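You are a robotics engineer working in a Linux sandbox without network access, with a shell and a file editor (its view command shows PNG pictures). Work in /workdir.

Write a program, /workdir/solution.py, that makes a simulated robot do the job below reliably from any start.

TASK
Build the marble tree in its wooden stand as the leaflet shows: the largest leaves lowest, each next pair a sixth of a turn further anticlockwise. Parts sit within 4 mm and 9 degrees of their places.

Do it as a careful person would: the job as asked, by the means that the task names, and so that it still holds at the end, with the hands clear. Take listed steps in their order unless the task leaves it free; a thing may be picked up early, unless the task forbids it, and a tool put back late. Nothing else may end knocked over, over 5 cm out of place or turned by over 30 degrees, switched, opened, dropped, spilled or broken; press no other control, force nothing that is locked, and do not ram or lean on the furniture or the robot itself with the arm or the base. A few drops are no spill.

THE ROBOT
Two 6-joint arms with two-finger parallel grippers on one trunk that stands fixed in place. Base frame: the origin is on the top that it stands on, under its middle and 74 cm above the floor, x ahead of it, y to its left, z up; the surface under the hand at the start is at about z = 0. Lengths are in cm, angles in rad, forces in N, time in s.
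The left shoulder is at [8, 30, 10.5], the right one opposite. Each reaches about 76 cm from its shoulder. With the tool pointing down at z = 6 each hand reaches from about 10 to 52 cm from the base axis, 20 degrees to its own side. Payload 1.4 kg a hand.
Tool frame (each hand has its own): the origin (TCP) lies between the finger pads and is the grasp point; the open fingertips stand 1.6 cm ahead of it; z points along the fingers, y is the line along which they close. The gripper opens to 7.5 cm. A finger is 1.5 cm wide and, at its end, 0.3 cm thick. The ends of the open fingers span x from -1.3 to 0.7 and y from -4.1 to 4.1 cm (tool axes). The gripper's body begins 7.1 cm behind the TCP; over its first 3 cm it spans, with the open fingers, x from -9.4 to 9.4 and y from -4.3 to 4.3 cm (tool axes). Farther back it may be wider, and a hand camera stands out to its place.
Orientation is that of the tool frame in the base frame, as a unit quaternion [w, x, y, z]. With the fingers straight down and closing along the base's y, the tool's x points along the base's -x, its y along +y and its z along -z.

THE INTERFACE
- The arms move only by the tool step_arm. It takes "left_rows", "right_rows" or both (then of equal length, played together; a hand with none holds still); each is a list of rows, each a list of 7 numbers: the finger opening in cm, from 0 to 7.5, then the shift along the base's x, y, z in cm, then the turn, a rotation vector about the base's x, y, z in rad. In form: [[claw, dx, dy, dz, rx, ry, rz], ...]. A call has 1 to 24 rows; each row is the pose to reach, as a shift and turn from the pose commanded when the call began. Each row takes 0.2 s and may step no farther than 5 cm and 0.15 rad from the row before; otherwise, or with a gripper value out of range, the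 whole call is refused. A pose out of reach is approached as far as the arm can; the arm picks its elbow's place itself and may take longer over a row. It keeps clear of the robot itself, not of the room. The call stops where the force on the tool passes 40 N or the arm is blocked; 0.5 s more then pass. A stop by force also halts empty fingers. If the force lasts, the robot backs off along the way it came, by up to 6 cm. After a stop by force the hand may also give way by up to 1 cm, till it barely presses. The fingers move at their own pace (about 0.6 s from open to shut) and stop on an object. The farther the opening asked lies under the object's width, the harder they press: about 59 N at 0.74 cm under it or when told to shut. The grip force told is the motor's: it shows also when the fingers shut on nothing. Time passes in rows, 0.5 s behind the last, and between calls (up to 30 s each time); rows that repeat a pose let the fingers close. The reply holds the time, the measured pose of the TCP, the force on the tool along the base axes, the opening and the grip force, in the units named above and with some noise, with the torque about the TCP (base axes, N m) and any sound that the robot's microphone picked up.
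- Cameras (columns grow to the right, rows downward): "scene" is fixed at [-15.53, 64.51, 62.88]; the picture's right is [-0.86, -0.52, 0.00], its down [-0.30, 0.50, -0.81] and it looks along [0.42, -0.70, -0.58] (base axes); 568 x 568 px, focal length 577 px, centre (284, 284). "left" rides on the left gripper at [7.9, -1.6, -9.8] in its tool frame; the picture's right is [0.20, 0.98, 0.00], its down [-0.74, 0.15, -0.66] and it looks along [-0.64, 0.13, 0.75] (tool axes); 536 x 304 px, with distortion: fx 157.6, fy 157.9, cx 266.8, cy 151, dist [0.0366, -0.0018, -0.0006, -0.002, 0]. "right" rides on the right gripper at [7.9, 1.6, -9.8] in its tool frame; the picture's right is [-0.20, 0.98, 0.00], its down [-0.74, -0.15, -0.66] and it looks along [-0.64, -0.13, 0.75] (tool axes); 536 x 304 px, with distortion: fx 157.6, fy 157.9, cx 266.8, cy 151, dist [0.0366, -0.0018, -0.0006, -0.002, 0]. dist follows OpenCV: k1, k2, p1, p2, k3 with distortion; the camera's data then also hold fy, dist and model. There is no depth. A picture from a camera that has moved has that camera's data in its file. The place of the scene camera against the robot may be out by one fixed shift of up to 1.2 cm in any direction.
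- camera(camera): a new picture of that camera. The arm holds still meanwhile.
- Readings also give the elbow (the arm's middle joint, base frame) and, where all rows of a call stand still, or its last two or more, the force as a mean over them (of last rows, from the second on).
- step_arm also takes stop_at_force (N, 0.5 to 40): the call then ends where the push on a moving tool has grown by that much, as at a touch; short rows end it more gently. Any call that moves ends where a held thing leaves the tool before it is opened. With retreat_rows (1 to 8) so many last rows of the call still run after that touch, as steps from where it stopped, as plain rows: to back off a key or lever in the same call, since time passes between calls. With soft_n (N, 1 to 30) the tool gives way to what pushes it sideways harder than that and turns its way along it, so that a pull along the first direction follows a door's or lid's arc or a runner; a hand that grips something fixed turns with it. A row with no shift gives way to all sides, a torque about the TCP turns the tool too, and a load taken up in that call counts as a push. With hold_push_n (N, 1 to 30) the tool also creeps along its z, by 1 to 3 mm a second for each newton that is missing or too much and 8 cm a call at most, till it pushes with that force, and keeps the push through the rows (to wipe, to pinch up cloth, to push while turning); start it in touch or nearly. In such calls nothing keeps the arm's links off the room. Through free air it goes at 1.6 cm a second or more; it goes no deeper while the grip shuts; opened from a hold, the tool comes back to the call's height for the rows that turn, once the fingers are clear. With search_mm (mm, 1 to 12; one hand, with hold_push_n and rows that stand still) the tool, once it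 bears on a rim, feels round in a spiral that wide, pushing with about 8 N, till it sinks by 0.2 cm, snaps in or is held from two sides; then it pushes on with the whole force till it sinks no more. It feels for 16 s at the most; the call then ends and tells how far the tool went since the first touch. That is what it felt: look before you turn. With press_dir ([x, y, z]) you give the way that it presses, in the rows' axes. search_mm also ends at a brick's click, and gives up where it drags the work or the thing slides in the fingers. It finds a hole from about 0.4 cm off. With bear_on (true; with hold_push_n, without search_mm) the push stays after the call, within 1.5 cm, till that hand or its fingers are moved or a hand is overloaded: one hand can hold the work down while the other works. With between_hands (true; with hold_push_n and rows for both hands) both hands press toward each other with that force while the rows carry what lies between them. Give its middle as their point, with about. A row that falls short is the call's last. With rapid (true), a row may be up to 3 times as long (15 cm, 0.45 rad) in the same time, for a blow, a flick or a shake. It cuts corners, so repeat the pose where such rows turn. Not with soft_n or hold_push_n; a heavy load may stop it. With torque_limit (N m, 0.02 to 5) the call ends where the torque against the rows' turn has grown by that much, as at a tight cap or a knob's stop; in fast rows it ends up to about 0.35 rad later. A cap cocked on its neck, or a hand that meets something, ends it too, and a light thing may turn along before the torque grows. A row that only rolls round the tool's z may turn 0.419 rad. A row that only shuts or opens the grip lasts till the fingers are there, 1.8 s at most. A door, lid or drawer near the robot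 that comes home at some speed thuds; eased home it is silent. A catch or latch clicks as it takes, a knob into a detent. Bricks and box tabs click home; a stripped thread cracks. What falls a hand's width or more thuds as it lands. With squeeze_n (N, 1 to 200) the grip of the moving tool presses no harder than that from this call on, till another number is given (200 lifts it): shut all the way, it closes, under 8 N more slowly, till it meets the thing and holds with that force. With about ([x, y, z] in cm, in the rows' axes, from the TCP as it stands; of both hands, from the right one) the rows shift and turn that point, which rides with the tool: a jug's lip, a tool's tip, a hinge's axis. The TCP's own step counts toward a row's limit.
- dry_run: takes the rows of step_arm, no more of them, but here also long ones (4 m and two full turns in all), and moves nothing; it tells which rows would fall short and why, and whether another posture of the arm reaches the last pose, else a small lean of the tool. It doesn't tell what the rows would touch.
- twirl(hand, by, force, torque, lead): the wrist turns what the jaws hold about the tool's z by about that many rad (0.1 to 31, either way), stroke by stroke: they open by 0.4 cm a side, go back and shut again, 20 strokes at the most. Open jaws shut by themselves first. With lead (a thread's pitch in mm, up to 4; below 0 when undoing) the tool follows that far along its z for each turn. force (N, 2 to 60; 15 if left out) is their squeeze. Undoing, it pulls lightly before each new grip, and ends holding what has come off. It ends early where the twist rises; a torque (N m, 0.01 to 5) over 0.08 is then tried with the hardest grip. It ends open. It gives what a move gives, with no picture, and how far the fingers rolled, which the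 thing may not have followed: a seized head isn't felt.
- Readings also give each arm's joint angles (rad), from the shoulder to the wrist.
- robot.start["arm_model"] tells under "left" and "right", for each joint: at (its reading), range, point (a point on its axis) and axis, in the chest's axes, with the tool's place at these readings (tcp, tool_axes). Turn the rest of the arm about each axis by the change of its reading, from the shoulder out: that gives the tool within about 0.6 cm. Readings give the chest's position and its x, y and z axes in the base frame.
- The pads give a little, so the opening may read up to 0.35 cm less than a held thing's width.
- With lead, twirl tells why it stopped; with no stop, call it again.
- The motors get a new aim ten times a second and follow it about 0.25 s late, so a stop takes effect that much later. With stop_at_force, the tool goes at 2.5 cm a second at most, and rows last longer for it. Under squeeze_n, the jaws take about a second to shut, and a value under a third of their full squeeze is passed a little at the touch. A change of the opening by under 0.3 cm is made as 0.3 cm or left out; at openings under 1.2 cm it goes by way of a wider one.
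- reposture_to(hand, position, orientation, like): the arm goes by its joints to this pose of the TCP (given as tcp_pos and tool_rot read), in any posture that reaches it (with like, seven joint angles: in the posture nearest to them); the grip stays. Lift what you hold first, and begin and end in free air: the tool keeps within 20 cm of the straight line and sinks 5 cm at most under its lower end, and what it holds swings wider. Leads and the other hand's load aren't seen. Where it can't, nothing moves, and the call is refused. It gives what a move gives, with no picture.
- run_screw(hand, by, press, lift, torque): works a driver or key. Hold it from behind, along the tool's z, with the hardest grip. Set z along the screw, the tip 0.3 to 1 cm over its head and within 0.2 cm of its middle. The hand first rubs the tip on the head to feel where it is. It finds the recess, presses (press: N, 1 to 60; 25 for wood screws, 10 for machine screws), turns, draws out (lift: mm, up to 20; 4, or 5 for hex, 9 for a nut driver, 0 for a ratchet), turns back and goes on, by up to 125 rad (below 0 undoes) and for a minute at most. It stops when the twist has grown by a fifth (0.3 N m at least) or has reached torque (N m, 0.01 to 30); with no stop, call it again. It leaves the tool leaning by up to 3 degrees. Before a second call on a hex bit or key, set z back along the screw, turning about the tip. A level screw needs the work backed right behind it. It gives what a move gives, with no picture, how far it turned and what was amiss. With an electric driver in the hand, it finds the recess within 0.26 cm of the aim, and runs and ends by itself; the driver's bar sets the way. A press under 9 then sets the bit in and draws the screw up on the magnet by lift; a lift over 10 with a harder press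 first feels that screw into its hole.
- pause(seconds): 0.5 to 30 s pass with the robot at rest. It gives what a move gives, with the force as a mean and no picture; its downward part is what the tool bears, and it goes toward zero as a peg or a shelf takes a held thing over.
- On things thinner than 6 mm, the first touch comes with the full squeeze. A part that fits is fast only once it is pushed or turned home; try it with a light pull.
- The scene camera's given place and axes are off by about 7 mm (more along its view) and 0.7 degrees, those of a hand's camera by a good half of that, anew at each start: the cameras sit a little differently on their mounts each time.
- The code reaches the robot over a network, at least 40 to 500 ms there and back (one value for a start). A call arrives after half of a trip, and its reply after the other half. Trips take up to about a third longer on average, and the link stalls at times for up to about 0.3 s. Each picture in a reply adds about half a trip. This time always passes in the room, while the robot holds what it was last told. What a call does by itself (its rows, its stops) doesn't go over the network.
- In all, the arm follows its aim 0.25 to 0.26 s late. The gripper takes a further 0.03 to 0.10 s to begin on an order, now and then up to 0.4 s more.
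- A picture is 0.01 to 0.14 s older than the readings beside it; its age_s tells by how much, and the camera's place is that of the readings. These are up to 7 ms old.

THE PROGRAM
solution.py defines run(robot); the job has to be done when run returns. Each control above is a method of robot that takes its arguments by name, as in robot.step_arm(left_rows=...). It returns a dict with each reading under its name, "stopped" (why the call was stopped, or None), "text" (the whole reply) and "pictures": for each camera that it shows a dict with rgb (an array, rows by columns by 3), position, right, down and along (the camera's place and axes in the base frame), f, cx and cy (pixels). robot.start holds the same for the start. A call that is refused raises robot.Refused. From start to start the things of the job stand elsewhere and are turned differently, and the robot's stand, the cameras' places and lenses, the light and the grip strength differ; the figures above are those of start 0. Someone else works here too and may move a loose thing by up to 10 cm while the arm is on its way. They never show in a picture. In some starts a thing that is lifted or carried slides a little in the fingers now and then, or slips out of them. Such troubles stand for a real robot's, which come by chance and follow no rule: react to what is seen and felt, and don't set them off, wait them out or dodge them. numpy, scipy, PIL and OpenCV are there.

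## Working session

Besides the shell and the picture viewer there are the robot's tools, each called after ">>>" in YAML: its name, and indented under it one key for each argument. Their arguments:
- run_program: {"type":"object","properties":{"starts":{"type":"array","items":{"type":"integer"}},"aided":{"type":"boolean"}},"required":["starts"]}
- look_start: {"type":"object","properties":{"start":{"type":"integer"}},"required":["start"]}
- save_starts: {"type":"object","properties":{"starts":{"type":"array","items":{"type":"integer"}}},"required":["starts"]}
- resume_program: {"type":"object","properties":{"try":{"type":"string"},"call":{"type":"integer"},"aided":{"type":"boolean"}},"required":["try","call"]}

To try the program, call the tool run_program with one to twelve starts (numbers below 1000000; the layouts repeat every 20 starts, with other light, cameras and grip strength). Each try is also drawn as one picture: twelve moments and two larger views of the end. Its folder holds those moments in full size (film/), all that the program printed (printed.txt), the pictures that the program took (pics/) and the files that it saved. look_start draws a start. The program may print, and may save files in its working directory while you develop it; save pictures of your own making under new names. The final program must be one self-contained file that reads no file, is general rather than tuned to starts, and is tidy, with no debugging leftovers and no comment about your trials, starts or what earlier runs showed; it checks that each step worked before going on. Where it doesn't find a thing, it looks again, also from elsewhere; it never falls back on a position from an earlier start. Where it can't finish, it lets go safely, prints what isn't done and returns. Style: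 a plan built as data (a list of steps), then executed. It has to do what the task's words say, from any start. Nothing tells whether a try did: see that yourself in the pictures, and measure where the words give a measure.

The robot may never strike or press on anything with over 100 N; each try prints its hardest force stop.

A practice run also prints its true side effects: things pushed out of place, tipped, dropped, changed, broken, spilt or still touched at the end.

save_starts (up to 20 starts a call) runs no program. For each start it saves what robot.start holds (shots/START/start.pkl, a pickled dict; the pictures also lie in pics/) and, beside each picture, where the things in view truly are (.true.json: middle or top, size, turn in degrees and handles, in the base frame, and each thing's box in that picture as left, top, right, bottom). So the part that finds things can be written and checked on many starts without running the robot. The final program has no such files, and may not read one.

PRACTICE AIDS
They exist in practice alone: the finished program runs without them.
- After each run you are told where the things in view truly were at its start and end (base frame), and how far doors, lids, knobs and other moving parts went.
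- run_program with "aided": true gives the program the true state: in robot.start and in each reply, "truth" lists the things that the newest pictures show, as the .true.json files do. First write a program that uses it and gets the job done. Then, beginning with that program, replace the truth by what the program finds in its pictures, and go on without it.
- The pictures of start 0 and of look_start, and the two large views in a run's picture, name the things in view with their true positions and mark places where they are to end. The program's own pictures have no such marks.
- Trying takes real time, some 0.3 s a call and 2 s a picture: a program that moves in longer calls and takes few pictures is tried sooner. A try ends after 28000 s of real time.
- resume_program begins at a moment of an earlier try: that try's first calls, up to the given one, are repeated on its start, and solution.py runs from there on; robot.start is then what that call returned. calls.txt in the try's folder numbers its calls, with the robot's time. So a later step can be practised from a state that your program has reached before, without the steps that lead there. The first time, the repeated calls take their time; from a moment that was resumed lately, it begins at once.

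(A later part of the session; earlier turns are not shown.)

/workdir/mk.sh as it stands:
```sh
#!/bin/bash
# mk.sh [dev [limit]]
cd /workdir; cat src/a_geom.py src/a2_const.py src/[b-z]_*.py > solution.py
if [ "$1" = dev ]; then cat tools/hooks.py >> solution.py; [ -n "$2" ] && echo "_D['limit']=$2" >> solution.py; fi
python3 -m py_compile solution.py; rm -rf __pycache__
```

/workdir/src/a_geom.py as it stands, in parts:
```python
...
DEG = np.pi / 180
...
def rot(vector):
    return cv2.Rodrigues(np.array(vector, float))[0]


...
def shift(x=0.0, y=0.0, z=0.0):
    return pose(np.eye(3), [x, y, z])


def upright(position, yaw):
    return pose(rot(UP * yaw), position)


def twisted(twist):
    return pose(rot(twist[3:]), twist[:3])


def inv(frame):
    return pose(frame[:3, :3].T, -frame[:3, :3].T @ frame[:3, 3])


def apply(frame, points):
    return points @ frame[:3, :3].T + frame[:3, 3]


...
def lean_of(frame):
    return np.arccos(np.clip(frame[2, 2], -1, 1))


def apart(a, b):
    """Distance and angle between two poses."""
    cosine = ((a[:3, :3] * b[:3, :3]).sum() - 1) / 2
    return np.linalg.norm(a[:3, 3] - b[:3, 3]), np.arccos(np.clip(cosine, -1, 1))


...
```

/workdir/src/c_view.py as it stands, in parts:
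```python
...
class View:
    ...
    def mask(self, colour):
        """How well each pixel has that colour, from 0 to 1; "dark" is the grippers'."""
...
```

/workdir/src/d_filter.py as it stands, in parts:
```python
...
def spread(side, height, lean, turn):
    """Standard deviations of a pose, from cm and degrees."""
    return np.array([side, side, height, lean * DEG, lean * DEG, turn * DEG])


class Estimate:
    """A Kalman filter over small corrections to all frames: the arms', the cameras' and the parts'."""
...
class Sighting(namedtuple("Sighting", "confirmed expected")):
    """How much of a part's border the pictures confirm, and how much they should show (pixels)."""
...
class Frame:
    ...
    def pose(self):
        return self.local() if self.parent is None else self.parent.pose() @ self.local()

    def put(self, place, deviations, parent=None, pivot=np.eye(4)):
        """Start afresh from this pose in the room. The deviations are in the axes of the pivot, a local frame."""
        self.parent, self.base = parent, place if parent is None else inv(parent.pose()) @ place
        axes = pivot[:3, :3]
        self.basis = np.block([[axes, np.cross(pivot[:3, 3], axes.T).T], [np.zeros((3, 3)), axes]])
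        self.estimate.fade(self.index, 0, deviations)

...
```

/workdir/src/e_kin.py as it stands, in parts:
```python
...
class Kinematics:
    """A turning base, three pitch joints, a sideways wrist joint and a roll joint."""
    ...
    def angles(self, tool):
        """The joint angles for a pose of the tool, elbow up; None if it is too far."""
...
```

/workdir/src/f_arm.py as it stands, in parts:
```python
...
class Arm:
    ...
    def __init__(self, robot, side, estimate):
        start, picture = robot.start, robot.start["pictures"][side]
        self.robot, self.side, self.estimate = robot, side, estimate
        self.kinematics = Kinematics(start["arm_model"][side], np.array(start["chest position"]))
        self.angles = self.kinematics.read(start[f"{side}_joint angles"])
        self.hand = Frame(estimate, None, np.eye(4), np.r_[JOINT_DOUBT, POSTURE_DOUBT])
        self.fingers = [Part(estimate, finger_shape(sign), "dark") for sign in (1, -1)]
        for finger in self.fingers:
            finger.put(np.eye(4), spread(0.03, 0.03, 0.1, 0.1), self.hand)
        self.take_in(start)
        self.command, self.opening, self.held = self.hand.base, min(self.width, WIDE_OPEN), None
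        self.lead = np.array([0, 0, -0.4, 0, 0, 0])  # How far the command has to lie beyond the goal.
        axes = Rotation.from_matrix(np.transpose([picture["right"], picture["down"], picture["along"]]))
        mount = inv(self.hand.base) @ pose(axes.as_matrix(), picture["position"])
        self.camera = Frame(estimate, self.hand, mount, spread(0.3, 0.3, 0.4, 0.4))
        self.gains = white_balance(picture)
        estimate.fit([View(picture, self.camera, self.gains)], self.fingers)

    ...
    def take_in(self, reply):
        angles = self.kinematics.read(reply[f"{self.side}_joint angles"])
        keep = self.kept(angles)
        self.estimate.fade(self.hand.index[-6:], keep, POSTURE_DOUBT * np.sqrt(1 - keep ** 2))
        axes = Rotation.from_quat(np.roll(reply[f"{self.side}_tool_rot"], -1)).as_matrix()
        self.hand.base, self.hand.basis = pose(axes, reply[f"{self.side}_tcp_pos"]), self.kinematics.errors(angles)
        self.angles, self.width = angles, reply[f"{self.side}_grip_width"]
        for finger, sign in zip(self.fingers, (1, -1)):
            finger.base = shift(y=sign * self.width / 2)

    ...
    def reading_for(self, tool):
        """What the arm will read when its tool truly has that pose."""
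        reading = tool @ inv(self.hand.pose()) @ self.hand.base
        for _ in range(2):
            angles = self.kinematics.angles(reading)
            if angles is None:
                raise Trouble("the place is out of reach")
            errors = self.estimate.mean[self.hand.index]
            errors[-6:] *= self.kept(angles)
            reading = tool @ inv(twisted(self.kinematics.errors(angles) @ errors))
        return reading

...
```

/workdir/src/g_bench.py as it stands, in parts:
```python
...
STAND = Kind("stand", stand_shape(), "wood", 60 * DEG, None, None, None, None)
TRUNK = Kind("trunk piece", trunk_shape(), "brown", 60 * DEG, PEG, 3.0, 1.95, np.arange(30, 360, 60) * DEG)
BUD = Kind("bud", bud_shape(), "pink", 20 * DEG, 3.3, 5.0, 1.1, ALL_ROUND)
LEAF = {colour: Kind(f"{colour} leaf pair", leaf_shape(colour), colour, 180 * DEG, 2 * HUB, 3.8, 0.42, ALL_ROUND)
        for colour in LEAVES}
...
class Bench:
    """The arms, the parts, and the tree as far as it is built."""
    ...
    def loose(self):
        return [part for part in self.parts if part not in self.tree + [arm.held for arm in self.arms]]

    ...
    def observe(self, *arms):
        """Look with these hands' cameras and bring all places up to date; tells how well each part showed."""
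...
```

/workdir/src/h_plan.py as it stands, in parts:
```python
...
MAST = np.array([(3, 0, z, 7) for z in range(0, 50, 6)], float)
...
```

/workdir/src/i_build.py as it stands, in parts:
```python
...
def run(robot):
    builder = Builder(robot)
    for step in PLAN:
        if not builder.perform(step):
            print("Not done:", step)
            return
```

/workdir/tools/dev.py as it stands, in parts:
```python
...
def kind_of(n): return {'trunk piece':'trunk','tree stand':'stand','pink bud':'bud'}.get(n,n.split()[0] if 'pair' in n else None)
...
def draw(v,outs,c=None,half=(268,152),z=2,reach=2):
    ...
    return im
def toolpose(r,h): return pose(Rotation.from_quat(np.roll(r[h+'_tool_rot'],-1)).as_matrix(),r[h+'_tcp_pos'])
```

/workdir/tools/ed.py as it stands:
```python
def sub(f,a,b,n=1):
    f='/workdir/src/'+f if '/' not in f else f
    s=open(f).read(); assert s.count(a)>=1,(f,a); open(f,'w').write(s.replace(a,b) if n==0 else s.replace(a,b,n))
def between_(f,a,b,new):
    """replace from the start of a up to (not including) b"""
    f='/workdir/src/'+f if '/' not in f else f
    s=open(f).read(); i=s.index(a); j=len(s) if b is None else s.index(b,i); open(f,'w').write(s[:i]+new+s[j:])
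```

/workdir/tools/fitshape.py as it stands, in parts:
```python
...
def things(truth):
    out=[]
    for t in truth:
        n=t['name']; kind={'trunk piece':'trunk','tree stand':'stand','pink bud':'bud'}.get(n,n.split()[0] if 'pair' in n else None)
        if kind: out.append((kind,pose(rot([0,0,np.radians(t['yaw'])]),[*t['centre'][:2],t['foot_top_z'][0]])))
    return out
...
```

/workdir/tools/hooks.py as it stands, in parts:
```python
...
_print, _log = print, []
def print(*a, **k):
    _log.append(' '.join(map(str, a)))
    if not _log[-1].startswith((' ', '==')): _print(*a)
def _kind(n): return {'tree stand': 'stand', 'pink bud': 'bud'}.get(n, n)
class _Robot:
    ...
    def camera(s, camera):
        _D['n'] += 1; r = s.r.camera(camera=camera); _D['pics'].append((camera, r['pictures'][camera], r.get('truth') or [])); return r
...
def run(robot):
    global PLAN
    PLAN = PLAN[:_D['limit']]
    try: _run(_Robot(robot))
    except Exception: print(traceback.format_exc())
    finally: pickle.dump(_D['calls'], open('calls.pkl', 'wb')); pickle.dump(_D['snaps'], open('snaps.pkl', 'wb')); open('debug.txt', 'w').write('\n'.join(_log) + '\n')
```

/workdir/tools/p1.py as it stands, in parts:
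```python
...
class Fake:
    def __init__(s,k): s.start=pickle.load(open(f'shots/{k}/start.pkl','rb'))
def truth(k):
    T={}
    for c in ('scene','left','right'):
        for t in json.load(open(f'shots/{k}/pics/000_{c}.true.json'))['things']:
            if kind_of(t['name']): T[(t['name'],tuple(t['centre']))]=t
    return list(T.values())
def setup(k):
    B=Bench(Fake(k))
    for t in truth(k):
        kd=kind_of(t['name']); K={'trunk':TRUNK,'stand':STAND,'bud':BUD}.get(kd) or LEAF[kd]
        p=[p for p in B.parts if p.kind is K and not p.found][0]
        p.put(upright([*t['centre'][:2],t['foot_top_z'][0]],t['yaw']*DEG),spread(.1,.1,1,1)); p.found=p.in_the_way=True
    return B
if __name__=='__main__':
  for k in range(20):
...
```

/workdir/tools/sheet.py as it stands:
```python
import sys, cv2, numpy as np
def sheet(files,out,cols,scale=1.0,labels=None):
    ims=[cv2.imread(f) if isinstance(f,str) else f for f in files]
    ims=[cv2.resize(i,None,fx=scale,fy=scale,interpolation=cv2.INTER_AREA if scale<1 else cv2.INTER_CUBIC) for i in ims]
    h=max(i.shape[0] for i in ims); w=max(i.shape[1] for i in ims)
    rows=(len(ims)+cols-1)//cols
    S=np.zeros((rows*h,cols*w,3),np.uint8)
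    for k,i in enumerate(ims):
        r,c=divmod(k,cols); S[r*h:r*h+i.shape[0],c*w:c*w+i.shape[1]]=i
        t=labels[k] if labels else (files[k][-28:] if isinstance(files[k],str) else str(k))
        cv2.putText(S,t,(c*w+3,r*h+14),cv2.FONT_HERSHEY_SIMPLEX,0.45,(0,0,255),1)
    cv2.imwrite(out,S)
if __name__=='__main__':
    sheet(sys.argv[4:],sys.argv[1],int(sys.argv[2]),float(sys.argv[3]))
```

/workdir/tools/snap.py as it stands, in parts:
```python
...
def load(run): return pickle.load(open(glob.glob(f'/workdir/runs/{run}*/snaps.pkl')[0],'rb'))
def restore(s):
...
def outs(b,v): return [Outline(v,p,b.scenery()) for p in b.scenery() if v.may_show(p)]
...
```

>>> run_program:
  starts: [0,4,8,12]
  aided: true

```text
start 0: the program ran to its end; ended at 49 s after 23 calls; force stops 0; side effects: tree trunk1 is still touched; picture: runs/018_start0/film.png
truly, at the start (base frame, cm): tree stand middle [28.9, -9.1, 1.4], turned -83.0 degrees; trunk piece middle [23.6, -27.4, 2.3], turned -86.0 degrees; purple leaf pair middle [30.8, 14.2, 1.0], turned -88.0 degrees; trunk piece middle [23.5, -33.6, 2.3], turned -105.0 degrees; blue leaf pair middle [22.2, 26.4, 1.0], turned -81.0 degrees; trunk piece middle [23.4, -39.8, 2.3], turned -69.0 degrees; green leaf pair middle [37.5, 28.2, 1.0], turned -90.0 degrees; trunk piece middle [29.8, -27.5, 2.3], turned -82.0 degrees; yellow leaf pair middle [38.7, 13.0, 1.0], turned -79.0 degrees; trunk piece middle [29.7, -33.7, 2.3], turned -97.0 degrees; orange leaf pair middle [23.3, 11.2, 1.0], turned -92.0 degrees; trunk piece middle [29.6, -39.9, 2.3], turned -74.0 degrees; red leaf pair middle [29.6, 29.4, 1.0], turned -77.0 degrees; pink bud middle [35.9, -33.8, 2.5], turned -81.0 degrees; marble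 tree leaflet middle [52.1, -26.2, 13.3], turned -90.0 degrees; trunk tray middle [29.7, -33.7, 0.5], turned -91.0 degrees
truly, at the end (base frame, cm): tree stand middle [28.9, -9.1, 1.4], turned -83.0 degrees; trunk piece middle [28.6, -9.9, 7.5], turned -83.0 degrees; purple leaf pair middle [30.8, 14.2, 1.0], turned -88.0 degrees; trunk piece middle [23.5, -33.6, 2.3], turned -105.0 degrees; blue leaf pair middle [22.2, 26.4, 1.0], turned -81.0 degrees; trunk piece middle [23.4, -39.8, 2.3], turned -69.0 degrees; green leaf pair middle [37.5, 28.2, 1.0], turned -90.0 degrees; trunk piece middle [29.8, -27.5, 2.3], turned -82.0 degrees; yellow leaf pair middle [38.7, 13.0, 1.0], turned -79.0 degrees; trunk piece middle [29.7, -33.7, 2.3], turned -97.0 degrees; orange leaf pair middle [23.3, 11.2, 1.0], turned -92.0 degrees; trunk piece middle [29.6, -39.9, 2.3], turned -74.0 degrees; red leaf pair middle [29.6, 29.4, 1.0], turned -77.0 degrees; pink bud middle [35.9, -33.8, 2.5], turned -81.0 degrees; leaf tray middle [30.4, 20.3, 0.5], turned -85.0 degrees; trunk tray middle [29.7, -33.7, 0.5], turned -91.0 degrees
Traceback (most recent call last):
  File "solution.py", line 1463, in run
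    try: _run(_Robot(robot))
         ~~~~^^^^^^^^^^^^^^^
  File "solution.py", line 1391, in run
    if not builder.perform(step):
           ~~~~~~~~~~~~~~~^^^^^^
  File "solution.py", line 1457, in _p
    return _perform(self, step)
  File "solution.py", line 1375, in perform
    step.action(self, step)
    ~~~~~~~~~~~^^^^^^^^^^^^
  File "solution.py", line 1366, in add
    self.put_on(holders[0], self.turn)
    ~~~~~~~~~~~^^^^^^^^^^^^^^^^^^^^^^^
  File "solution.py", line 1330, in put_on
    self.watch(arm)
    ~~~~~~~~~~^^^^^
  File "solution.py", line 1286, in watch
    self.look_from(self.bench.other(arm), peg, bearings, (15, 17, 19, 22, 25), (10, 20, 30), way)
    ~~~~~~~~~~~~~~^^^^^^^^^^^^^^^^^^^^^^^^^^^^^^^^^^^^^^^^^^^^^^^^^^^^^^^^^^^^^^^^^^^^^^^^^^^^^^^
  File "solution.py", line 1131, in look_from
    room = Room(self.bench, arm, sinks=other.command[2, 3] - other_way[-1][2, 3] if other_way else 0)
  File "solution.py", line 982, in __init__
    self.balls = np.vstack([MAST] + [balls] * (not alone) + [balls - [0, 0, sinks, 0]] * (sinks > 0))
                                                            ~~~~~~~~~~~~~~~~~~~~~~~~~~~^~~~~~~~~~~~~
TypeError: can't multiply sequence by non-int of type 'numpy.bool'

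start 4: the program ran to its end; ended at 96 s after 45 calls; force stops 0; side effects: tree trunk2 is still touched; picture: runs/018_start4/film.png
truly, at the start (base frame, cm): tree stand middle [28.8, -7.7, 1.4], turned -179.0 degrees; trunk piece middle [21.5, -30.3, 2.3], turned -74.0 degrees; purple leaf pair middle [30.4, 13.4, 1.0], turned -90.0 degrees; trunk piece middle [22.7, -36.4, 2.3], turned -93.0 degrees; blue leaf pair middle [22.1, 25.8, 1.0], turned -83.0 degrees; trunk piece middle [23.8, -42.5, 2.3], turned -57.0 degrees; green leaf pair middle [37.5, 27.1, 1.0], turned -92.0 degrees; trunk piece middle [27.6, -29.2, 2.3], turned -70.0 degrees; yellow leaf pair middle [38.1, 11.9, 1.0], turned -81.0 degrees; trunk piece middle [28.8, -35.3, 2.3], turned -85.0 degrees; orange leaf pair middle [22.8, 10.6, 1.0], turned -94.0 degrees; trunk piece middle [29.9, -41.4, 2.3], turned -62.0 degrees; red leaf pair middle [29.7, 28.6, 1.0], turned -79.0 degrees; pink bud middle [34.9, -34.1, 2.5], turned -69.0 degrees; marble tree leaflet middle [55.0, -24.8, 13.3], turned -87.0 degrees; trunk tray middle [28.8, -35.3, 0.5], turned -79.0 degrees
truly, at the end (base frame, cm): tree stand middle [28.8, -7.7, 1.4], turned -179.0 degrees; trunk piece middle [21.5, -30.3, 2.3], turned -74.0 degrees; purple leaf pair middle [30.4, 13.4, 1.0], turned -90.0 degrees; trunk piece middle [28.5, -8.2, 7.3], turned 2.0 degrees; blue leaf pair middle [22.1, 25.8, 1.0], turned -83.0 degrees; trunk piece middle [23.8, -42.5, 2.3], turned -57.0 degrees; green leaf pair middle [37.5, 27.1, 1.0], turned -92.0 degrees; trunk piece middle [27.6, -29.2, 2.3], turned -70.0 degrees; yellow leaf pair middle [38.1, 11.9, 1.0], turned -81.0 degrees; trunk piece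 middle [28.8, -35.3, 2.3], turned -85.0 degrees; orange leaf pair middle [22.8, 10.6, 1.0], turned -94.0 degrees; trunk piece middle [29.9, -41.4, 2.3], turned -62.0 degrees; red leaf pair middle [29.7, 28.6, 1.0], turned -79.0 degrees; pink bud middle [34.9, -34.1, 2.5], turned -69.0 degrees; leaf tray middle [30.1, 19.5, 0.5], turned -87.0 degrees; trunk tray middle [28.8, -35.3, 0.5], turned -79.0 degrees
Traceback (most recent call last):
  File "solution.py", line 1463, in run
    try: _run(_Robot(robot))
         ~~~~^^^^^^^^^^^^^^^
  File "solution.py", line 1391, in run
    if not builder.perform(step):
           ~~~~~~~~~~~~~~~^^^^^^
  File "solution.py", line 1457, in _p
    return _perform(self, step)
  File "solution.py", line 1375, in perform
    step.action(self, step)
    ~~~~~~~~~~~^^^^^^^^^^^^
  File "solution.py", line 1366, in add
    self.put_on(holders[0], self.turn)
    ~~~~~~~~~~~^^^^^^^^^^^^^^^^^^^^^^^
  File "solution.py", line 1330, in put_on
    self.watch(arm)
    ~~~~~~~~~~^^^^^
  File "solution.py", line 1286, in watch
    self.look_from(self.bench.other(arm), peg, bearings, (15, 17, 19, 22, 25), (10, 20, 30), way)
    ~~~~~~~~~~~~~~^^^^^^^^^^^^^^^^^^^^^^^^^^^^^^^^^^^^^^^^^^^^^^^^^^^^^^^^^^^^^^^^^^^^^^^^^^^^^^^
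  File "solution.py", line 1131, in look_from
    room = Room(self.bench, arm, sinks=other.command[2, 3] - other_way[-1][2, 3] if other_way else 0)
  File "solution.py", line 982, in __init__
    self.balls = np.vstack([MAST] + [balls] * (not alone) + [balls - [0, 0, sinks, 0]] * (sinks > 0))
                                                            ~~~~~~~~~~~~~~~~~~~~~~~~~~~^~~~~~~~~~~~~
TypeError: can't multiply sequence by non-int of type 'numpy.bool'

start 8: the program ran to its end; ended at 40 s after 22 calls; force stops 0; side effects: tree trunk2 is still touched; picture: runs/018_start8/film.png
truly, at the start (base frame, cm): tree stand middle [34.1, -10.7, 1.4], turned -91.0 degrees; trunk piece middle [25.6, -27.0, 2.3], turned -97.0 degrees; purple leaf pair middle [30.3, 14.8, 1.0], turned -100.0 degrees; trunk piece middle [24.3, -33.1, 2.3], turned -116.0 degrees; blue leaf pair middle [24.1, 28.4, 1.0], turned -93.0 degrees; trunk piece middle [23.0, -39.2, 2.3], turned -80.0 degrees; green leaf pair middle [39.5, 27.3, 1.0], turned -102.0 degrees; trunk piece middle [31.7, -28.3, 2.3], turned -93.0 degrees; yellow leaf pair middle [37.8, 12.2, 1.0], turned -91.0 degrees; trunk piece middle [30.4, -34.4, 2.3], turned -108.0 degrees; orange leaf pair middle [22.4, 13.3, 1.0], turned -104.0 degrees; trunk piece middle [29.1, -40.5, 2.3], turned -85.0 degrees; red leaf pair middle [32.1, 29.9, 1.0], turned -89.0 degrees; pink bud middle [36.4, -35.7, 2.5], turned -92.0 degrees; trunk tray middle [30.4, -34.4, 0.5], turned -102.0 degrees; leaf tray middle [31.0, 20.9, 0.5], turned -97.0 degrees
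truly, at the end (base frame, cm): tree stand middle [34.1, -10.7, 1.4], turned -91.0 degrees; trunk piece middle [25.6, -27.0, 2.3], turned -97.0 degrees; purple leaf pair middle [30.3, 14.8, 1.0], turned -100.0 degrees; trunk piece middle [33.9, -11.5, 7.6], turned -90.0 degrees; blue leaf pair middle [24.1, 28.4, 1.0], turned -93.0 degrees; trunk piece middle [23.0, -39.2, 2.3], turned -80.0 degrees; green leaf pair middle [39.5, 27.3, 1.0], turned -102.0 degrees; trunk piece middle [31.7, -28.3, 2.3], turned -93.0 degrees; yellow leaf pair middle [37.8, 12.2, 1.0], turned -91.0 degrees; trunk piece middle [30.4, -34.4, 2.3], turned -108.0 degrees; orange leaf pair middle [22.4, 13.3, 1.0], turned -104.0 degrees; trunk piece middle [29.1, -40.5, 2.3], turned -85.0 degrees; red leaf pair middle [32.1, 29.9, 1.0], turned -89.0 degrees; pink bud middle [36.4, -35.7, 2.5], turned -92.0 degrees; leaf tray middle [31.0, 20.9, 0.5], turned -97.0 degrees; trunk tray middle [30.4, -34.4, 0.5], turned -102.0 degrees
Traceback (most recent call last):
  File "solution.py", line 1463, in run
    try: _run(_Robot(robot))
         ~~~~^^^^^^^^^^^^^^^
  File "solution.py", line 1391, in run
    if not builder.perform(step):
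           ~~~~~~~~~~~~~~~^^^^^^
  File "solution.py", line 1457, in _p
    return _perform(self, step)
  File "solution.py", line 1375, in perform
    step.action(self, step)
    ~~~~~~~~~~~^^^^^^^^^^^^
  File "solution.py", line 1366, in add
    self.put_on(holders[0], self.turn)
    ~~~~~~~~~~~^^^^^^^^^^^^^^^^^^^^^^^
  File "solution.py", line 1330, in put_on
    self.watch(arm)
    ~~~~~~~~~~^^^^^
  File "solution.py", line 1286, in watch
    self.look_from(self.bench.other(arm), peg, bearings, (15, 17, 19, 22, 25), (10, 20, 30), way)
    ~~~~~~~~~~~~~~^^^^^^^^^^^^^^^^^^^^^^^^^^^^^^^^^^^^^^^^^^^^^^^^^^^^^^^^^^^^^^^^^^^^^^^^^^^^^^^
  File "solution.py", line 1131, in look_from
    room = Room(self.bench, arm, sinks=other.command[2, 3] - other_way[-1][2, 3] if other_way else 0)
  File "solution.py", line 982, in __init__
    self.balls = np.vstack([MAST] + [balls] * (not alone) + [balls - [0, 0, sinks, 0]] * (sinks > 0))
                                                            ~~~~~~~~~~~~~~~~~~~~~~~~~~~^~~~~~~~~~~~~
TypeError: can't multiply sequence by non-int of type 'numpy.bool'

start 12: the program ran to its end; ended at 38 s after 24 calls; force stops 0; side effects: tree trunk1 is still touched; picture: runs/018_start12/film.png
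truly, at the start (base frame, cm): tree stand middle [32.0, -9.6, 1.4], turned -179.0 degrees; trunk piece middle [27.2, -30.0, 2.3], turned -88.0 degrees; purple leaf pair middle [29.4, 13.5, 1.0], turned -101.0 degrees; trunk piece middle [26.8, -36.1, 2.3], turned -107.0 degrees; blue leaf pair middle [23.6, 27.3, 1.0], turned -94.0 degrees; trunk piece middle [26.5, -42.3, 2.3], turned -71.0 degrees; green leaf pair middle [38.9, 25.6, 1.0], turned -103.0 degrees; trunk piece middle [33.3, -30.3, 2.3], turned -84.0 degrees; yellow leaf pair middle [36.7, 10.6, 1.0], turned -92.0 degrees; trunk piece middle [33.0, -36.5, 2.3], turned -99.0 degrees; orange leaf pair middle [21.4, 12.2, 1.0], turned -105.0 degrees; trunk piece middle [32.7, -42.7, 2.3], turned -76.0 degrees; red leaf pair middle [31.6, 28.5, 1.0], turned -90.0 degrees; pink bud middle [39.2, -36.8, 2.5], turned -83.0 degrees; trunk tray middle [33.0, -36.5, 0.5], turned -93.0 degrees; marble tree leaflet middle [57.3, -23.9, 13.3], turned -92.0 degrees
truly, at the end (base frame, cm): tree stand middle [32.0, -9.6, 1.4], turned -179.0 degrees; trunk piece middle [31.4, -10.5, 7.6], turned -60.0 degrees; purple leaf pair middle [29.4, 13.5, 1.0], turned -101.0 degrees; trunk piece middle [26.8, -36.1, 2.3], turned -107.0 degrees; blue leaf pair middle [23.6, 27.3, 1.0], turned -94.0 degrees; trunk piece middle [26.5, -42.3, 2.3], turned -71.0 degrees; green leaf pair middle [38.9, 25.6, 1.0], turned -103.0 degrees; trunk piece middle [33.3, -30.3, 2.3], turned -84.0 degrees; yellow leaf pair middle [36.7, 10.6, 1.0], turned -92.0 degrees; trunk piece middle [33.0, -36.5, 2.3], turned -99.0 degrees; orange leaf pair middle [21.4, 12.2, 1.0], turned -105.0 degrees; trunk piece middle [32.7, -42.7, 2.3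], turned -76.0 degrees; red leaf pair middle [31.6, 28.5, 1.0], turned -90.0 degrees; pink bud middle [39.2, -36.8, 2.5], turned -83.0 degrees; leaf tray middle [30.3, 19.5, 0.5], turned -98.0 degrees; trunk tray middle [33.0, -36.5, 0.5], turned -93.0 degrees
Traceback (most recent call last):
  File "solution.py", line 1463, in run
    try: _run(_Robot(robot))
         ~~~~^^^^^^^^^^^^^^^
  File "solution.py", line 1391, in run
    if not builder.perform(step):
           ~~~~~~~~~~~~~~~^^^^^^
  File "solution.py", line 1457, in _p
    return _perform(self, step)
  File "solution.py", line 1375, in perform
    step.action(self, step)
    ~~~~~~~~~~~^^^^^^^^^^^^
  File "solution.py", line 1366, in add
    self.put_on(holders[0], self.turn)
    ~~~~~~~~~~~^^^^^^^^^^^^^^^^^^^^^^^
  File "solution.py", line 1330, in put_on
    self.watch(arm)
    ~~~~~~~~~~^^^^^
  File "solution.py", line 1286, in watch
    self.look_from(self.bench.other(arm), peg, bearings, (15, 17, 19, 22, 25), (10, 20, 30), way)
    ~~~~~~~~~~~~~~^^^^^^^^^^^^^^^^^^^^^^^^^^^^^^^^^^^^^^^^^^^^^^^^^^^^^^^^^^^^^^^^^^^^^^^^^^^^^^^
  File "solution.py", line 1131, in look_from
    room = Room(self.bench, arm, sinks=other.command[2, 3] - other_way[-1][2, 3] if other_way else 0)
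  File "solution.py", line 982, in __init__
    self.balls = np.vstack([MAST] + [balls] * (not alone) + [balls - [0, 0, sinks, 0]] * (sinks > 0))
                                                            ~~~~~~~~~~~~~~~~~~~~~~~~~~~^~~~~~~~~~~~~
TypeError: can't multiply sequence by non-int of type 'numpy.bool'
```

```bash
cd /workdir/tools && python3 - <<'E'
from ed import *
sub('h_plan.py','''np.vstack([MAST] + [balls] * (not alone) + [balls - [0, 0, sinks, 0]] * (sinks > 0))''','''MAST if alone else np.vstack([MAST, balls, balls - [0, 0, sinks, 0]])''')
sub('/workdir/tools/hooks.py','''except Exception: print(traceback.format_exc())''','''except Exception: print('CRASH', traceback.format_exc().strip().split(chr(10))[-1]); print(' ' + traceback.format_exc())''')
sub('/workdir/tools/hooks.py','''    if not _log[-1].startswith((' ', '==')): _print(*a)''','''    if _log[-1].startswith(('CRASH', 'Not', 'Done')): _print(*a)''')
E
cd ..; grep -v '^ *File\|^   *[~^]' runs/018_start4/debug.txt | cut -c1-170 | sed 's/ lead .*F / F /' | sed -n '8,60p'
```

```text
  look#3 call12 l sta0.15 pur1.00 blu0.97 gre0.98 yel0.93 red0.94 ora0.85
      sta[ 0.72 -0.08 -0.05 -0.95] pur[ 0.06 -1.75  0.05 -1.39] blu[ 0.19 -1.45 -0.01 -1.58] gre[ 0.34 -1.76  0.   -1.16] yel[ 0.3  -1.96  0.01 -0.97] ora[-0.11 -1.54 -0.
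  look#4 call14 l sta0.65 pur0.93 gre0.95 yel0.92 red0.79 tru?0.15
      sta[ 0.99 -0.73 -0.04 -0.89] pur[ 0.1  -0.6  -0.01  1.47] blu[-0.45 -0.8   0.    1.3 ] gre[-0.39 -0.27  0.01  1.52] yel[ 0.27 -0.33  0.    1.47] ora[-0.01 -0.76 -0.
  look#5 call17 r sta0.81 bud0.84 tru?0.24
      sta[ 1.02 -0.71 -0.04 -0.86] pur[ 0.11 -0.58 -0.01  1.5 ] blu[-0.44 -0.78  0.    1.34] gre[-0.38 -0.25  0.01  1.55] yel[ 0.28 -0.3   0.    1.5 ] ora[ 0.   -0.74 -0.
  look#6 call20 l pur0.99 blu0.94 gre0.98 yel0.96 red0.98
      sta[ 0.75 -0.45 -0.04 -0.85] pur[-0.14 -0.28  0.01  1.34] blu[-0.67 -0.46 -0.01  1.04] gre[-0.62  0.04  0.    1.51] yel[ 0.05 -0.03 -0.    1.37] ora[-0.28 -0.46 -0.
  look#7 call23 r bud0.86 tru0.77 tru0.83 tru0.95 tru0.60 tru0.82 tru?0.21
      sta[ 0.95 -0.31 -0.04 -0.85] pur[-0.03 -0.14  0.01  1.6 ] blu[-0.62 -0.35 -0.01  1.3 ] gre[-0.57  0.22  0.01  1.76] yel[0.16 0.15 0.   1.61] ora[-0.16 -0.34 -0.02  
  look#8 call26 l pur1.00 blu0.97 gre1.00 yel0.90 ora0.94 red0.98 tru?0.07
      sta[ 0.91 -0.27 -0.04 -0.85] pur[-0.04 -0.11 -0.    1.5 ] blu[-0.62 -0.28 -0.    1.24] gre[-0.57  0.25  0.02  1.68] yel[0.14 0.18 0.01 1.51] ora[-0.15 -0.3  -0.01  
  look#9 call29 r sta0.44 tru0.70 tru0.76 tru0.77 tru0.50 tru0.64 tru0.69
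      sta[ 0.95 -0.25 -0.04 -0.87] pur[-0.02 -0.09 -0.    1.55] blu[-0.61 -0.27 -0.    1.29] gre[-0.56  0.28  0.02  1.73] yel[0.17 0.21 0.01 1.56] ora[-0.12 -0.28 -0.01  
== study_stand None call29 t=55.6 real=70
  look#10 call31 r sta0.91 pur0.90 yel0.41 ora0.52
      sta[ 0.74 -0.04 -0.01 -0.65] pur[-0.03  0.01 -0.03  1.17] blu[-0.55 -0.12 -0.    0.92] gre[-0.48  0.33  0.02  1.32] yel[ 0.13  0.26 -0.    1.15] ora[ 0.14  0.11 -0.
  look#11 call33 r sta0.73 pur0.83 blu0.86 gre0.87 yel?0.32 ora0.53 red0.88
      sta[ 0.71 -0.   -0.01  4.15] pur[-0.06  0.06 -0.03  1.17] blu[-0.55 -0.06  0.01  0.81] gre[-0.49  0.37  0.    1.17] ora[ 0.01  0.14 -0.07  2.08] red[-0.5   0.15 -0.
  look#12 call35 r sta0.81 pur0.80 blu0.83 ora0.40
      sta[ 0.68  0.03 -0.01  1.31] pur[-0.06  0.09 -0.03  1.09] blu[-0.54 -0.02  0.01  0.74] gre[-0.47  0.39  0.    1.09] ora[ 0.    0.19 -0.07  2.03] red[-0.48  0.18 -0.
== add trunk piece call35 t=66.9 real=86
  move right cost 0.67 at [ 23.91 -36.74   0.41] tilt 25 heading 30
  look#13 call37 r sta0.26 bud0.66 tru0.55 tru0.64 tru0.57 tru0.56 tru0.59 tru0.44 yel?0.28
      ABS [  1.31  -0.18  -0.04 -24.69   0.2    0.  ]
  move right cost 0.57 at [ 24.   -36.58   0.41] tilt 25 heading -90
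    settle call39 miss [ 0.11  0.09 -0.08] [-0.05 -0.49 -0.16] F [0.0, 0.5, 0.0] w 2.94
  look#14 call40 r bud0.60 tru0.65 tru0.54 tru0.51 tru0.55 tru0.67 tru0.90
      ABS [ 1.27 -0.15 -0.05 -1.21  0.3   0.  ]
    settle call41 miss [ 0.03 -0.01 -0.01] [-0.33 -0.24 -0.11] F [0.1, -0.3, 0.1] w 2.94
    grasp call42 miss [ 0.08 -0.04 -0.05] [-0.34 -0.23 -0.11] F [-0.4, 0.3, 0.8] w 2.94
Traceback (most recent call last):
TypeError: can't multiply sequence by non-int of type 'numpy.bool'
```

```bash
cd /workdir && cat > tools/s3.py <<'E'
from snap import *
# s3.py run colour looks...
S=load(sys.argv[1]); ims=[]
for i in map(int,sys.argv[3:]):
    b,arms,T=restore(S[i]); s=b.observe(*arms)
    print(i,b.arms[0].gains,b.arms[1].gains,' '.join(f'{p.kind.name[:3] if p.kind else "f"}{v.confirmed:.0f}/{v.expected:.0f}' for p,v in s.items() if v.expected>0))
    for v in b.views:
        ims.append(draw(v,outs(b,v),z=1.2)[:250]); m=np.dstack([v.mask(c) for c in sys.argv[2].split(',')])
        ims.append(cv2.resize((m*255).astype(np.uint8),None,fx=1.2,fy=1.2)[:250,:ims[-1].shape[1]])
sheet(ims,'view/a.png',2)
E
python3 tools/s3.py 018_start4 wood,yellow,brown 1 3 11 13
```

```text
1 [0.97 1.   1.02] [0.99 1.   1.01] f86/95 f73/91 sta278/466 bud67/75 tru93/112 tru56/81 tru60/86 tru56/78 tru60/69 tru5/106
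3 [0.97 1.   1.02] [0.99 1.   1.01] sta66/430 pur212/212 blu84/87 gre269/274 yel113/122 red134/143 f78/91 f89/94 ora133/156
11 [0.97 1.   1.02] [0.99 1.   1.01] sta219/299 pur154/185 blu147/170 gre76/88 yel40/124 ora99/187 red69/79 f48/48 f83/88
13 [0.97 1.   1.02] [0.99 1.   1.01] sta158/608 bud32/48 tru76/138 tru56/88 tru56/98 tru50/88 tru73/123 tru52/118 f84/88 f77/88 yel49/172
```

View /workdir/view/a.png

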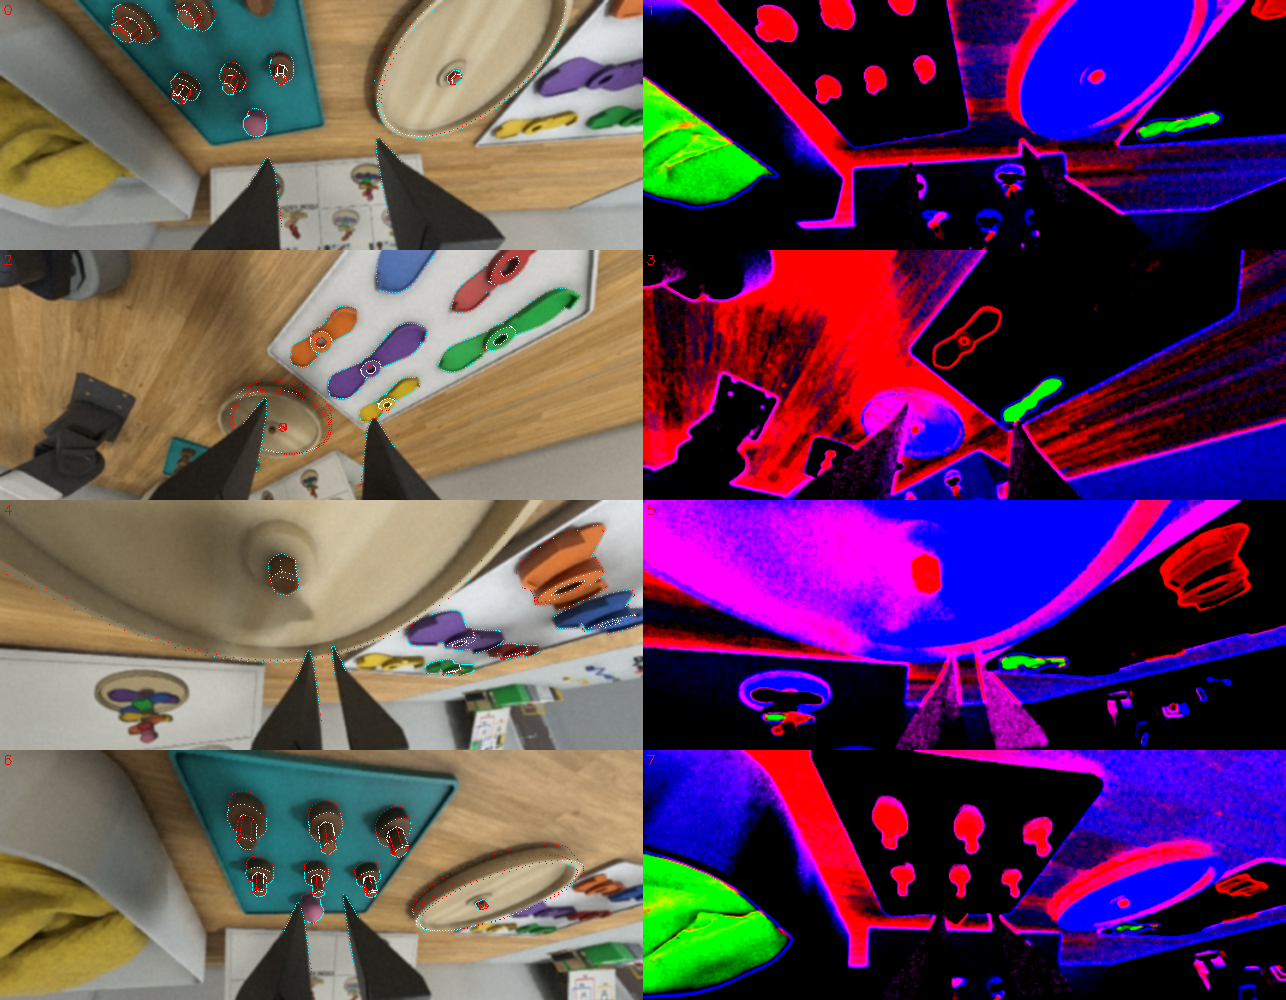

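```bash
cd /workdir && cat > tools/sim.py <<'E'
# kinematic stand-in with oracle vision: tests flow and planning only.  sim.py [layouts]
from dev import *
import p1,traceback
class Sim:
    Refused=RuntimeError
    def __init__(s,k):
        s.start=pickle.load(open(f'shots/{k}/start.pkl','rb')); s.things=[]; s.n=0; s.rows=0; s.worst=(9,); s.hook=None
        for t in p1.truth(k):
            kd=kind_of(t['name']); K={'trunk':TRUNK,'stand':STAND,'bud':BUD}.get(kd) or LEAF[kd]
            if not any(q['kind'] is K and np.hypot(*(q['pose'][:2,3]-t['centre'][:2]))<1 for q in s.things):
                s.things.append(dict(kind=K,pose=upright([*t['centre'][:2],t['foot_top_z'][0]],t['yaw']*DEG),arm=None))
        s.cmd={h:toolpose(s.start,h) for h in ('left','right')}; s.w={h:7.5 for h in s.cmd}
        s.kin={h:Kinematics(s.start['arm_model'][h],np.array(s.start['chest position'])) for h in s.cmd}
        s.tool={h:s.cmd[h].copy() for h in s.cmd}
    def reply(s,text=''):
        r=dict(stopped=None,text=text,time=s.rows*.2+s.n*.7)
        for h,t in s.tool.items():
            K=s.kin[h]; j=np.zeros(7); j[K.JOINTS]=K.angles(t)*K.signs+K.MIDDLES
            r.update({h+'_joint angles':j,h+'_tool_rot':np.roll(Rotation.from_matrix(t[:3,:3]).as_quat(),1),h+'_tcp_pos':t[:3,3],h+'_grip_width':s.w[h],h+'_force':[0,0,0]})
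        return r
    def dry_run(s,**k): return dict(text='every row is in reach')
    def step_arm(s,**k):
        s.n+=1; (key,rows),=[x for x in k.items() if x[0].endswith('rows')]; h=key[:-5]; c=s.cmd[h]; text=''; last=np.zeros(7); assert 1<=len(rows)<=24
        for r in np.array(rows):
            assert np.linalg.norm(r[1:4]-last[1:4])<=5 and apart(twisted(r[1:]),twisted(last[1:]))[1]<=.15 and 0<=r[0]<=7.5; last=r; s.rows+=1
            p=pose(rot(r[4:])@c[:3,:3],c[:3,3]+r[1:4]); a=s.kin[h].angles(shift(z=.4)@p)
            if a is None or min((a-s.kin[h].low).min(),(s.kin[h].high-a).min())<0: text='out of reach'; continue
            s.cmd[h]=p; s.tool[h]=t=shift(z=.4)@p; held=[q for q in s.things if q['arm']==h]
            for q in held: q['pose']=t@q['rel']
            if r[0]==0 and not held:
                s.w[h]=0
                for q in s.things[::-1]:
                    l=apply(inv(t)@q['pose'],q['kind'].shape.points); l=l[(l[:,2]<1.6)&(l[:,2]>-1)&(l[:,0]<.7)&(l[:,0]>-1.5)&(abs(l[:,1])<2)]
                    if len(l)>5 and q['kind'] is not STAND and not s.w[h]: q.update(arm=h,rel=inv(t)@q['pose']); s.w[h]=np.ptp(l[:,1])-.1 if lean_of(q['pose'])>.5 else q['kind'].width-.1
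            elif r[0]>0:
                s.w[h]=r[0]
                for q in held:
                    q['arm']=None
                    if lean_of(q['pose'])>.2 and lean_of(q['pose'])<.8: q['pose']=upright([*q['pose'][:2,3],0],0)
        if s.hook: s.hook(s,h)
        return s.reply(text)
def oracle(self,*arms):
    S=self.arms[0].robot; out={p:Sighting(0,0) for p in self.parts}; self.views=[]
    def seen(P):
        for a in arms:
            l=apply(inv(a.camera.pose()),P[:3,3])
            if l[2]>0 and abs(l[0])<1.5*l[2] and abs(l[1])<.9*l[2] and np.linalg.norm(l)<42: return True
    used=[]
    for p in sorted(self.parts,key=lambda p:not p.found):
        c=[i for i,q in enumerate(S.things) if q['kind'] is p.kind and i not in used]
        i=min(c,key=lambda i:apart(S.things[i]['pose'],p.pose())[0],default=None)
        if p.found:
            if i is not None and apart(S.things[i]['pose'],p.pose())[0]<1.5:
                used.append(i)
                if seen(p.pose()): out[p]=Sighting(100,100)
            elif seen(p.pose()):
                out[p]=Sighting(0,100)
                if p in self.loose(): p.found=False
        else:
            c=[i for i in c if seen(S.things[i]['pose'])]
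            if c: used.append(c[0]); p.put(S.things[c[0]]['pose'],spread(.1,.1,1,1)); p.found=p.in_the_way=True; out[p]=Sighting(100,100)
    return out
Bench.observe=oracle; Bench.find_turn=lambda s,p,e=0:0; Estimate.fit=lambda *a,**k:{}
def go(k,hook=None,steps=None):
    S=Sim(k); S.hook=hook; t=time.time(); log=[]
    globals()['print']=_p
    import dev; dev.print=lambda *a:log.append(f'[{S.n}]'+' '.join(map(str,a)))
    try: dev.run(S)
    except Exception: log.append(traceback.format_exc()[-900:])
    _p(k,f'calls {S.n} rows {S.rows} cpu {time.time()-t:.0f}',' '.join(log)[:1100],flush=True); return S
_p=print
if __name__=='__main__':
    for k in list(map(int,sys.argv[1:])) or range(20): go(k)
E
python3 tools/sim.py 0 4
```

```text
0 calls 206 rows 1544 cpu 16 [91]Trying another viewpoint: the arm fell short.
4 calls 204 rows 1502 cpu 14 
```

```bash
cd /workdir && ./mk.sh dev; (timeout 560 python3 tools/sim.py 1 2 3 5 6 7 8 9 10 11 12 13 14 15 16 17 18 19 > view/sim.txt 2>&1 &) ; echo
```

```text
(no output)
```

>>> run_program:
  starts: [0,4,8]
  aided: true

```text
start 0: the program ran to its end; ended at 341 s after 170 calls; force stops 0; side effects: tree trunk3 is still touched; picture: runs/019_start0/film.png
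truly, at the start (base frame, cm): tree stand middle [28.9, -9.1, 1.4], turned -83.0 degrees; trunk piece middle [23.6, -27.4, 2.3], turned -86.0 degrees; purple leaf pair middle [30.8, 14.2, 1.0], turned -88.0 degrees; trunk piece middle [23.5, -33.6, 2.3], turned -105.0 degrees; blue leaf pair middle [22.2, 26.4, 1.0], turned -81.0 degrees; trunk piece middle [23.4, -39.8, 2.3], turned -69.0 degrees; green leaf pair middle [37.5, 28.2, 1.0], turned -90.0 degrees; trunk piece middle [29.8, -27.5, 2.3], turned -82.0 degrees; yellow leaf pair middle [38.7, 13.0, 1.0], turned -79.0 degrees; trunk piece middle [29.7, -33.7, 2.3], turned -97.0 degrees; orange leaf pair middle [23.3, 11.2, 1.0], turned -92.0 degrees; trunk piece middle [29.6, -39.9, 2.3], turned -74.0 degrees; red leaf pair middle [29.6, 29.4, 1.0], turned -77.0 degrees; pink bud middle [35.9, -33.8, 2.5], turned -81.0 degrees; marble tree leaflet middle [52.1, -26.2, 13.3], turned -90.0 degrees; trunk tray middle [29.7, -33.7, 0.5], turned -91.0 degrees
truly, at the end (base frame, cm): tree stand middle [28.9, -9.1, 1.4], turned -83.0 degrees; trunk piece middle [28.9, -9.1, 3.4], turned 36.0 degrees; purple leaf pair middle [28.9, -9.1, 3.6], turned -84.0 degrees; trunk piece middle [28.9, -9.1, 6.0], turned -84.0 degrees; blue leaf pair middle [28.9, -9.1, 6.2], turned -24.0 degrees; trunk piece middle [28.6, -8.9, 11.9], turned -24.0 degrees; green leaf pair middle [37.5, 28.2, 1.0], turned -91.0 degrees; trunk piece middle [29.8, -27.5, 2.3], turned -82.0 degrees; yellow leaf pair middle [38.7, 13.0, 1.0], turned -80.0 degrees; trunk piece middle [29.7, -33.7, 2.3], turned -97.0 degrees; orange leaf pair middle [23.3, 11.2, 1.0], turned -93.0 degrees; trunk piece middle [29.6, -39.9, 2.3], turned -74.0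 degrees; red leaf pair middle [29.6, 29.4, 1.0], turned -78.0 degrees; pink bud middle [35.9, -33.8, 2.5], turned -81.0 degrees; leaf tray middle [30.4, 20.3, 0.5], turned -86.0 degrees; trunk tray middle [29.7, -33.7, 0.5], turned -91.0 degrees
Not done: Step(action=<function Builder.add at 0x7fb25b6677e0>, kind=Kind(name='trunk piece', shape=<<run_path>.Shape object at 0x7fb25f36f890>, colour='brown', symmetry=1.0471975511965976, width=1.2, opening=3.0, level=1.95, headings=array([0.52, 1.57, 2.62, 3.67, 4.71, 5.76])), turn=0.0)

start 4: the program ran to its end; ended at 297 s after 150 calls; force stops 0; side effects: tree trunk2 is still touched; picture: runs/019_start4/film.png
truly, at the start (base frame, cm): tree stand middle [28.8, -7.7, 1.4], turned -179.0 degrees; trunk piece middle [21.5, -30.3, 2.3], turned -74.0 degrees; purple leaf pair middle [30.4, 13.4, 1.0], turned -90.0 degrees; trunk piece middle [22.7, -36.4, 2.3], turned -93.0 degrees; blue leaf pair middle [22.1, 25.8, 1.0], turned -83.0 degrees; trunk piece middle [23.8, -42.5, 2.3], turned -57.0 degrees; green leaf pair middle [37.5, 27.1, 1.0], turned -92.0 degrees; trunk piece middle [27.6, -29.2, 2.3], turned -70.0 degrees; yellow leaf pair middle [38.1, 11.9, 1.0], turned -81.0 degrees; trunk piece middle [28.8, -35.3, 2.3], turned -85.0 degrees; orange leaf pair middle [22.8, 10.6, 1.0], turned -94.0 degrees; trunk piece middle [29.9, -41.4, 2.3], turned -62.0 degrees; red leaf pair middle [29.7, 28.6, 1.0], turned -79.0 degrees; pink bud middle [34.9, -34.1, 2.5], turned -69.0 degrees; marble tree leaflet middle [55.0, -24.8, 13.3], turned -87.0 degrees; trunk tray middle [28.8, -35.3, 0.5], turned -79.0 degrees
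truly, at the end (base frame, cm): tree stand middle [28.2, -8.3, 1.4], turned -178.0 degrees; trunk piece middle [21.5, -30.3, 2.3], turned -74.0 degrees; purple leaf pair middle [30.4, 13.4, 1.0], turned -90.0 degrees; trunk piece middle [29.0, -7.9, 6.8], turned 2.0 degrees; blue leaf pair middle [22.1, 25.8, 1.0], turned -83.0 degrees; trunk piece middle [23.8, -42.5, 2.3], turned -57.0 degrees; green leaf pair middle [37.5, 27.1, 1.0], turned -92.0 degrees; trunk piece middle [27.6, -29.2, 2.3], turned -70.0 degrees; yellow leaf pair middle [38.1, 11.9, 1.0], turned -81.0 degrees; trunk piece middle [28.8, -35.3, 2.3], turned -85.0 degrees; orange leaf pair middle [22.8, 10.6, 1.0], turned -94.0 degrees; trunk piece middle [29.9, -41.4, 2.3], turned -62.0 degrees; red leaf pair middle [29.7, 28.6, 1.0], turned -79.0 degrees; pink bud middle [34.9, -34.1, 2.5], turned -69.0 degrees; leaf tray middle [30.1, 19.5, 0.5], turned -87.0 degrees; trunk tray middle [28.8, -35.3, 0.5], turned -79.0 degrees
Not done: Step(action=<function Builder.add at 0x7f0a2dc637e0>, kind=Kind(name='trunk piece', shape=<<run_path>.Shape object at 0x7f0a3193f890>, colour='brown', symmetry=1.0471975511965976, width=1.2, opening=3.0, level=1.95, headings=array([0.52, 1.57, 2.62, 3.67, 4.71, 5.76])), turn=0.0)

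start 8: the program ran to its end; ended at 118 s after 75 calls; force stops 0; side effects: none; picture: runs/019_start8/film.png
truly, at the start (base frame, cm): tree stand middle [34.1, -10.7, 1.4], turned -91.0 degrees; trunk piece middle [25.6, -27.0, 2.3], turned -97.0 degrees; purple leaf pair middle [30.3, 14.8, 1.0], turned -100.0 degrees; trunk piece middle [24.3, -33.1, 2.3], turned -116.0 degrees; blue leaf pair middle [24.1, 28.4, 1.0], turned -93.0 degrees; trunk piece middle [23.0, -39.2, 2.3], turned -80.0 degrees; green leaf pair middle [39.5, 27.3, 1.0], turned -102.0 degrees; trunk piece middle [31.7, -28.3, 2.3], turned -93.0 degrees; yellow leaf pair middle [37.8, 12.2, 1.0], turned -91.0 degrees; trunk piece middle [30.4, -34.4, 2.3], turned -108.0 degrees; orange leaf pair middle [22.4, 13.3, 1.0], turned -104.0 degrees; trunk piece middle [29.1, -40.5, 2.3], turned -85.0 degrees; red leaf pair middle [32.1, 29.9, 1.0], turned -89.0 degrees; pink bud middle [36.4, -35.7, 2.5], turned -92.0 degrees; trunk tray middle [30.4, -34.4, 0.5], turned -102.0 degrees; leaf tray middle [31.0, 20.9, 0.5], turned -97.0 degrees
truly, at the end (base frame, cm): tree stand middle [34.1, -10.7, 1.4], turned -91.0 degrees; trunk piece middle [25.6, -27.0, 2.3], turned -97.0 degrees; purple leaf pair middle [30.3, 14.8, 1.0], turned -100.0 degrees; trunk piece middle [34.1, -10.7, 3.5], turned -92.0 degrees; blue leaf pair middle [24.1, 28.4, 1.0], turned -93.0 degrees; trunk piece middle [23.0, -39.2, 2.3], turned -80.0 degrees; green leaf pair middle [39.5, 27.3, 1.0], turned -102.0 degrees; trunk piece middle [31.7, -28.3, 2.3], turned -93.0 degrees; yellow leaf pair middle [37.8, 12.2, 1.0], turned -91.0 degrees; trunk piece middle [30.4, -34.4, 2.3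], turned -108.0 degrees; orange leaf pair middle [22.4, 13.3, 1.0], turned -104.0 degrees; trunk piece middle [29.1, -40.5, 2.3], turned -85.0 degrees; red leaf pair middle [32.1, 29.9, 1.0], turned -89.0 degrees; pink bud middle [36.4, -35.7, 2.5], turned -92.0 degrees; marble tree leaflet middle [58.7, -18.3, 13.3], turned -89.0 degrees; trunk tray middle [30.4, -34.4, 0.5], turned -102.0 degrees
Not done: Step(action=<function Builder.add at 0x7f8d9f58b7e0>, kind=Kind(name='trunk piece', shape=<<run_path>.Shape object at 0x7f8d9fd33890>, colour='brown', symmetry=1.0471975511965976, width=1.2, opening=3.0, level=1.95, headings=array([0.52, 1.57, 2.62, 3.67, 4.71, 5.76])), turn=0.0)
```

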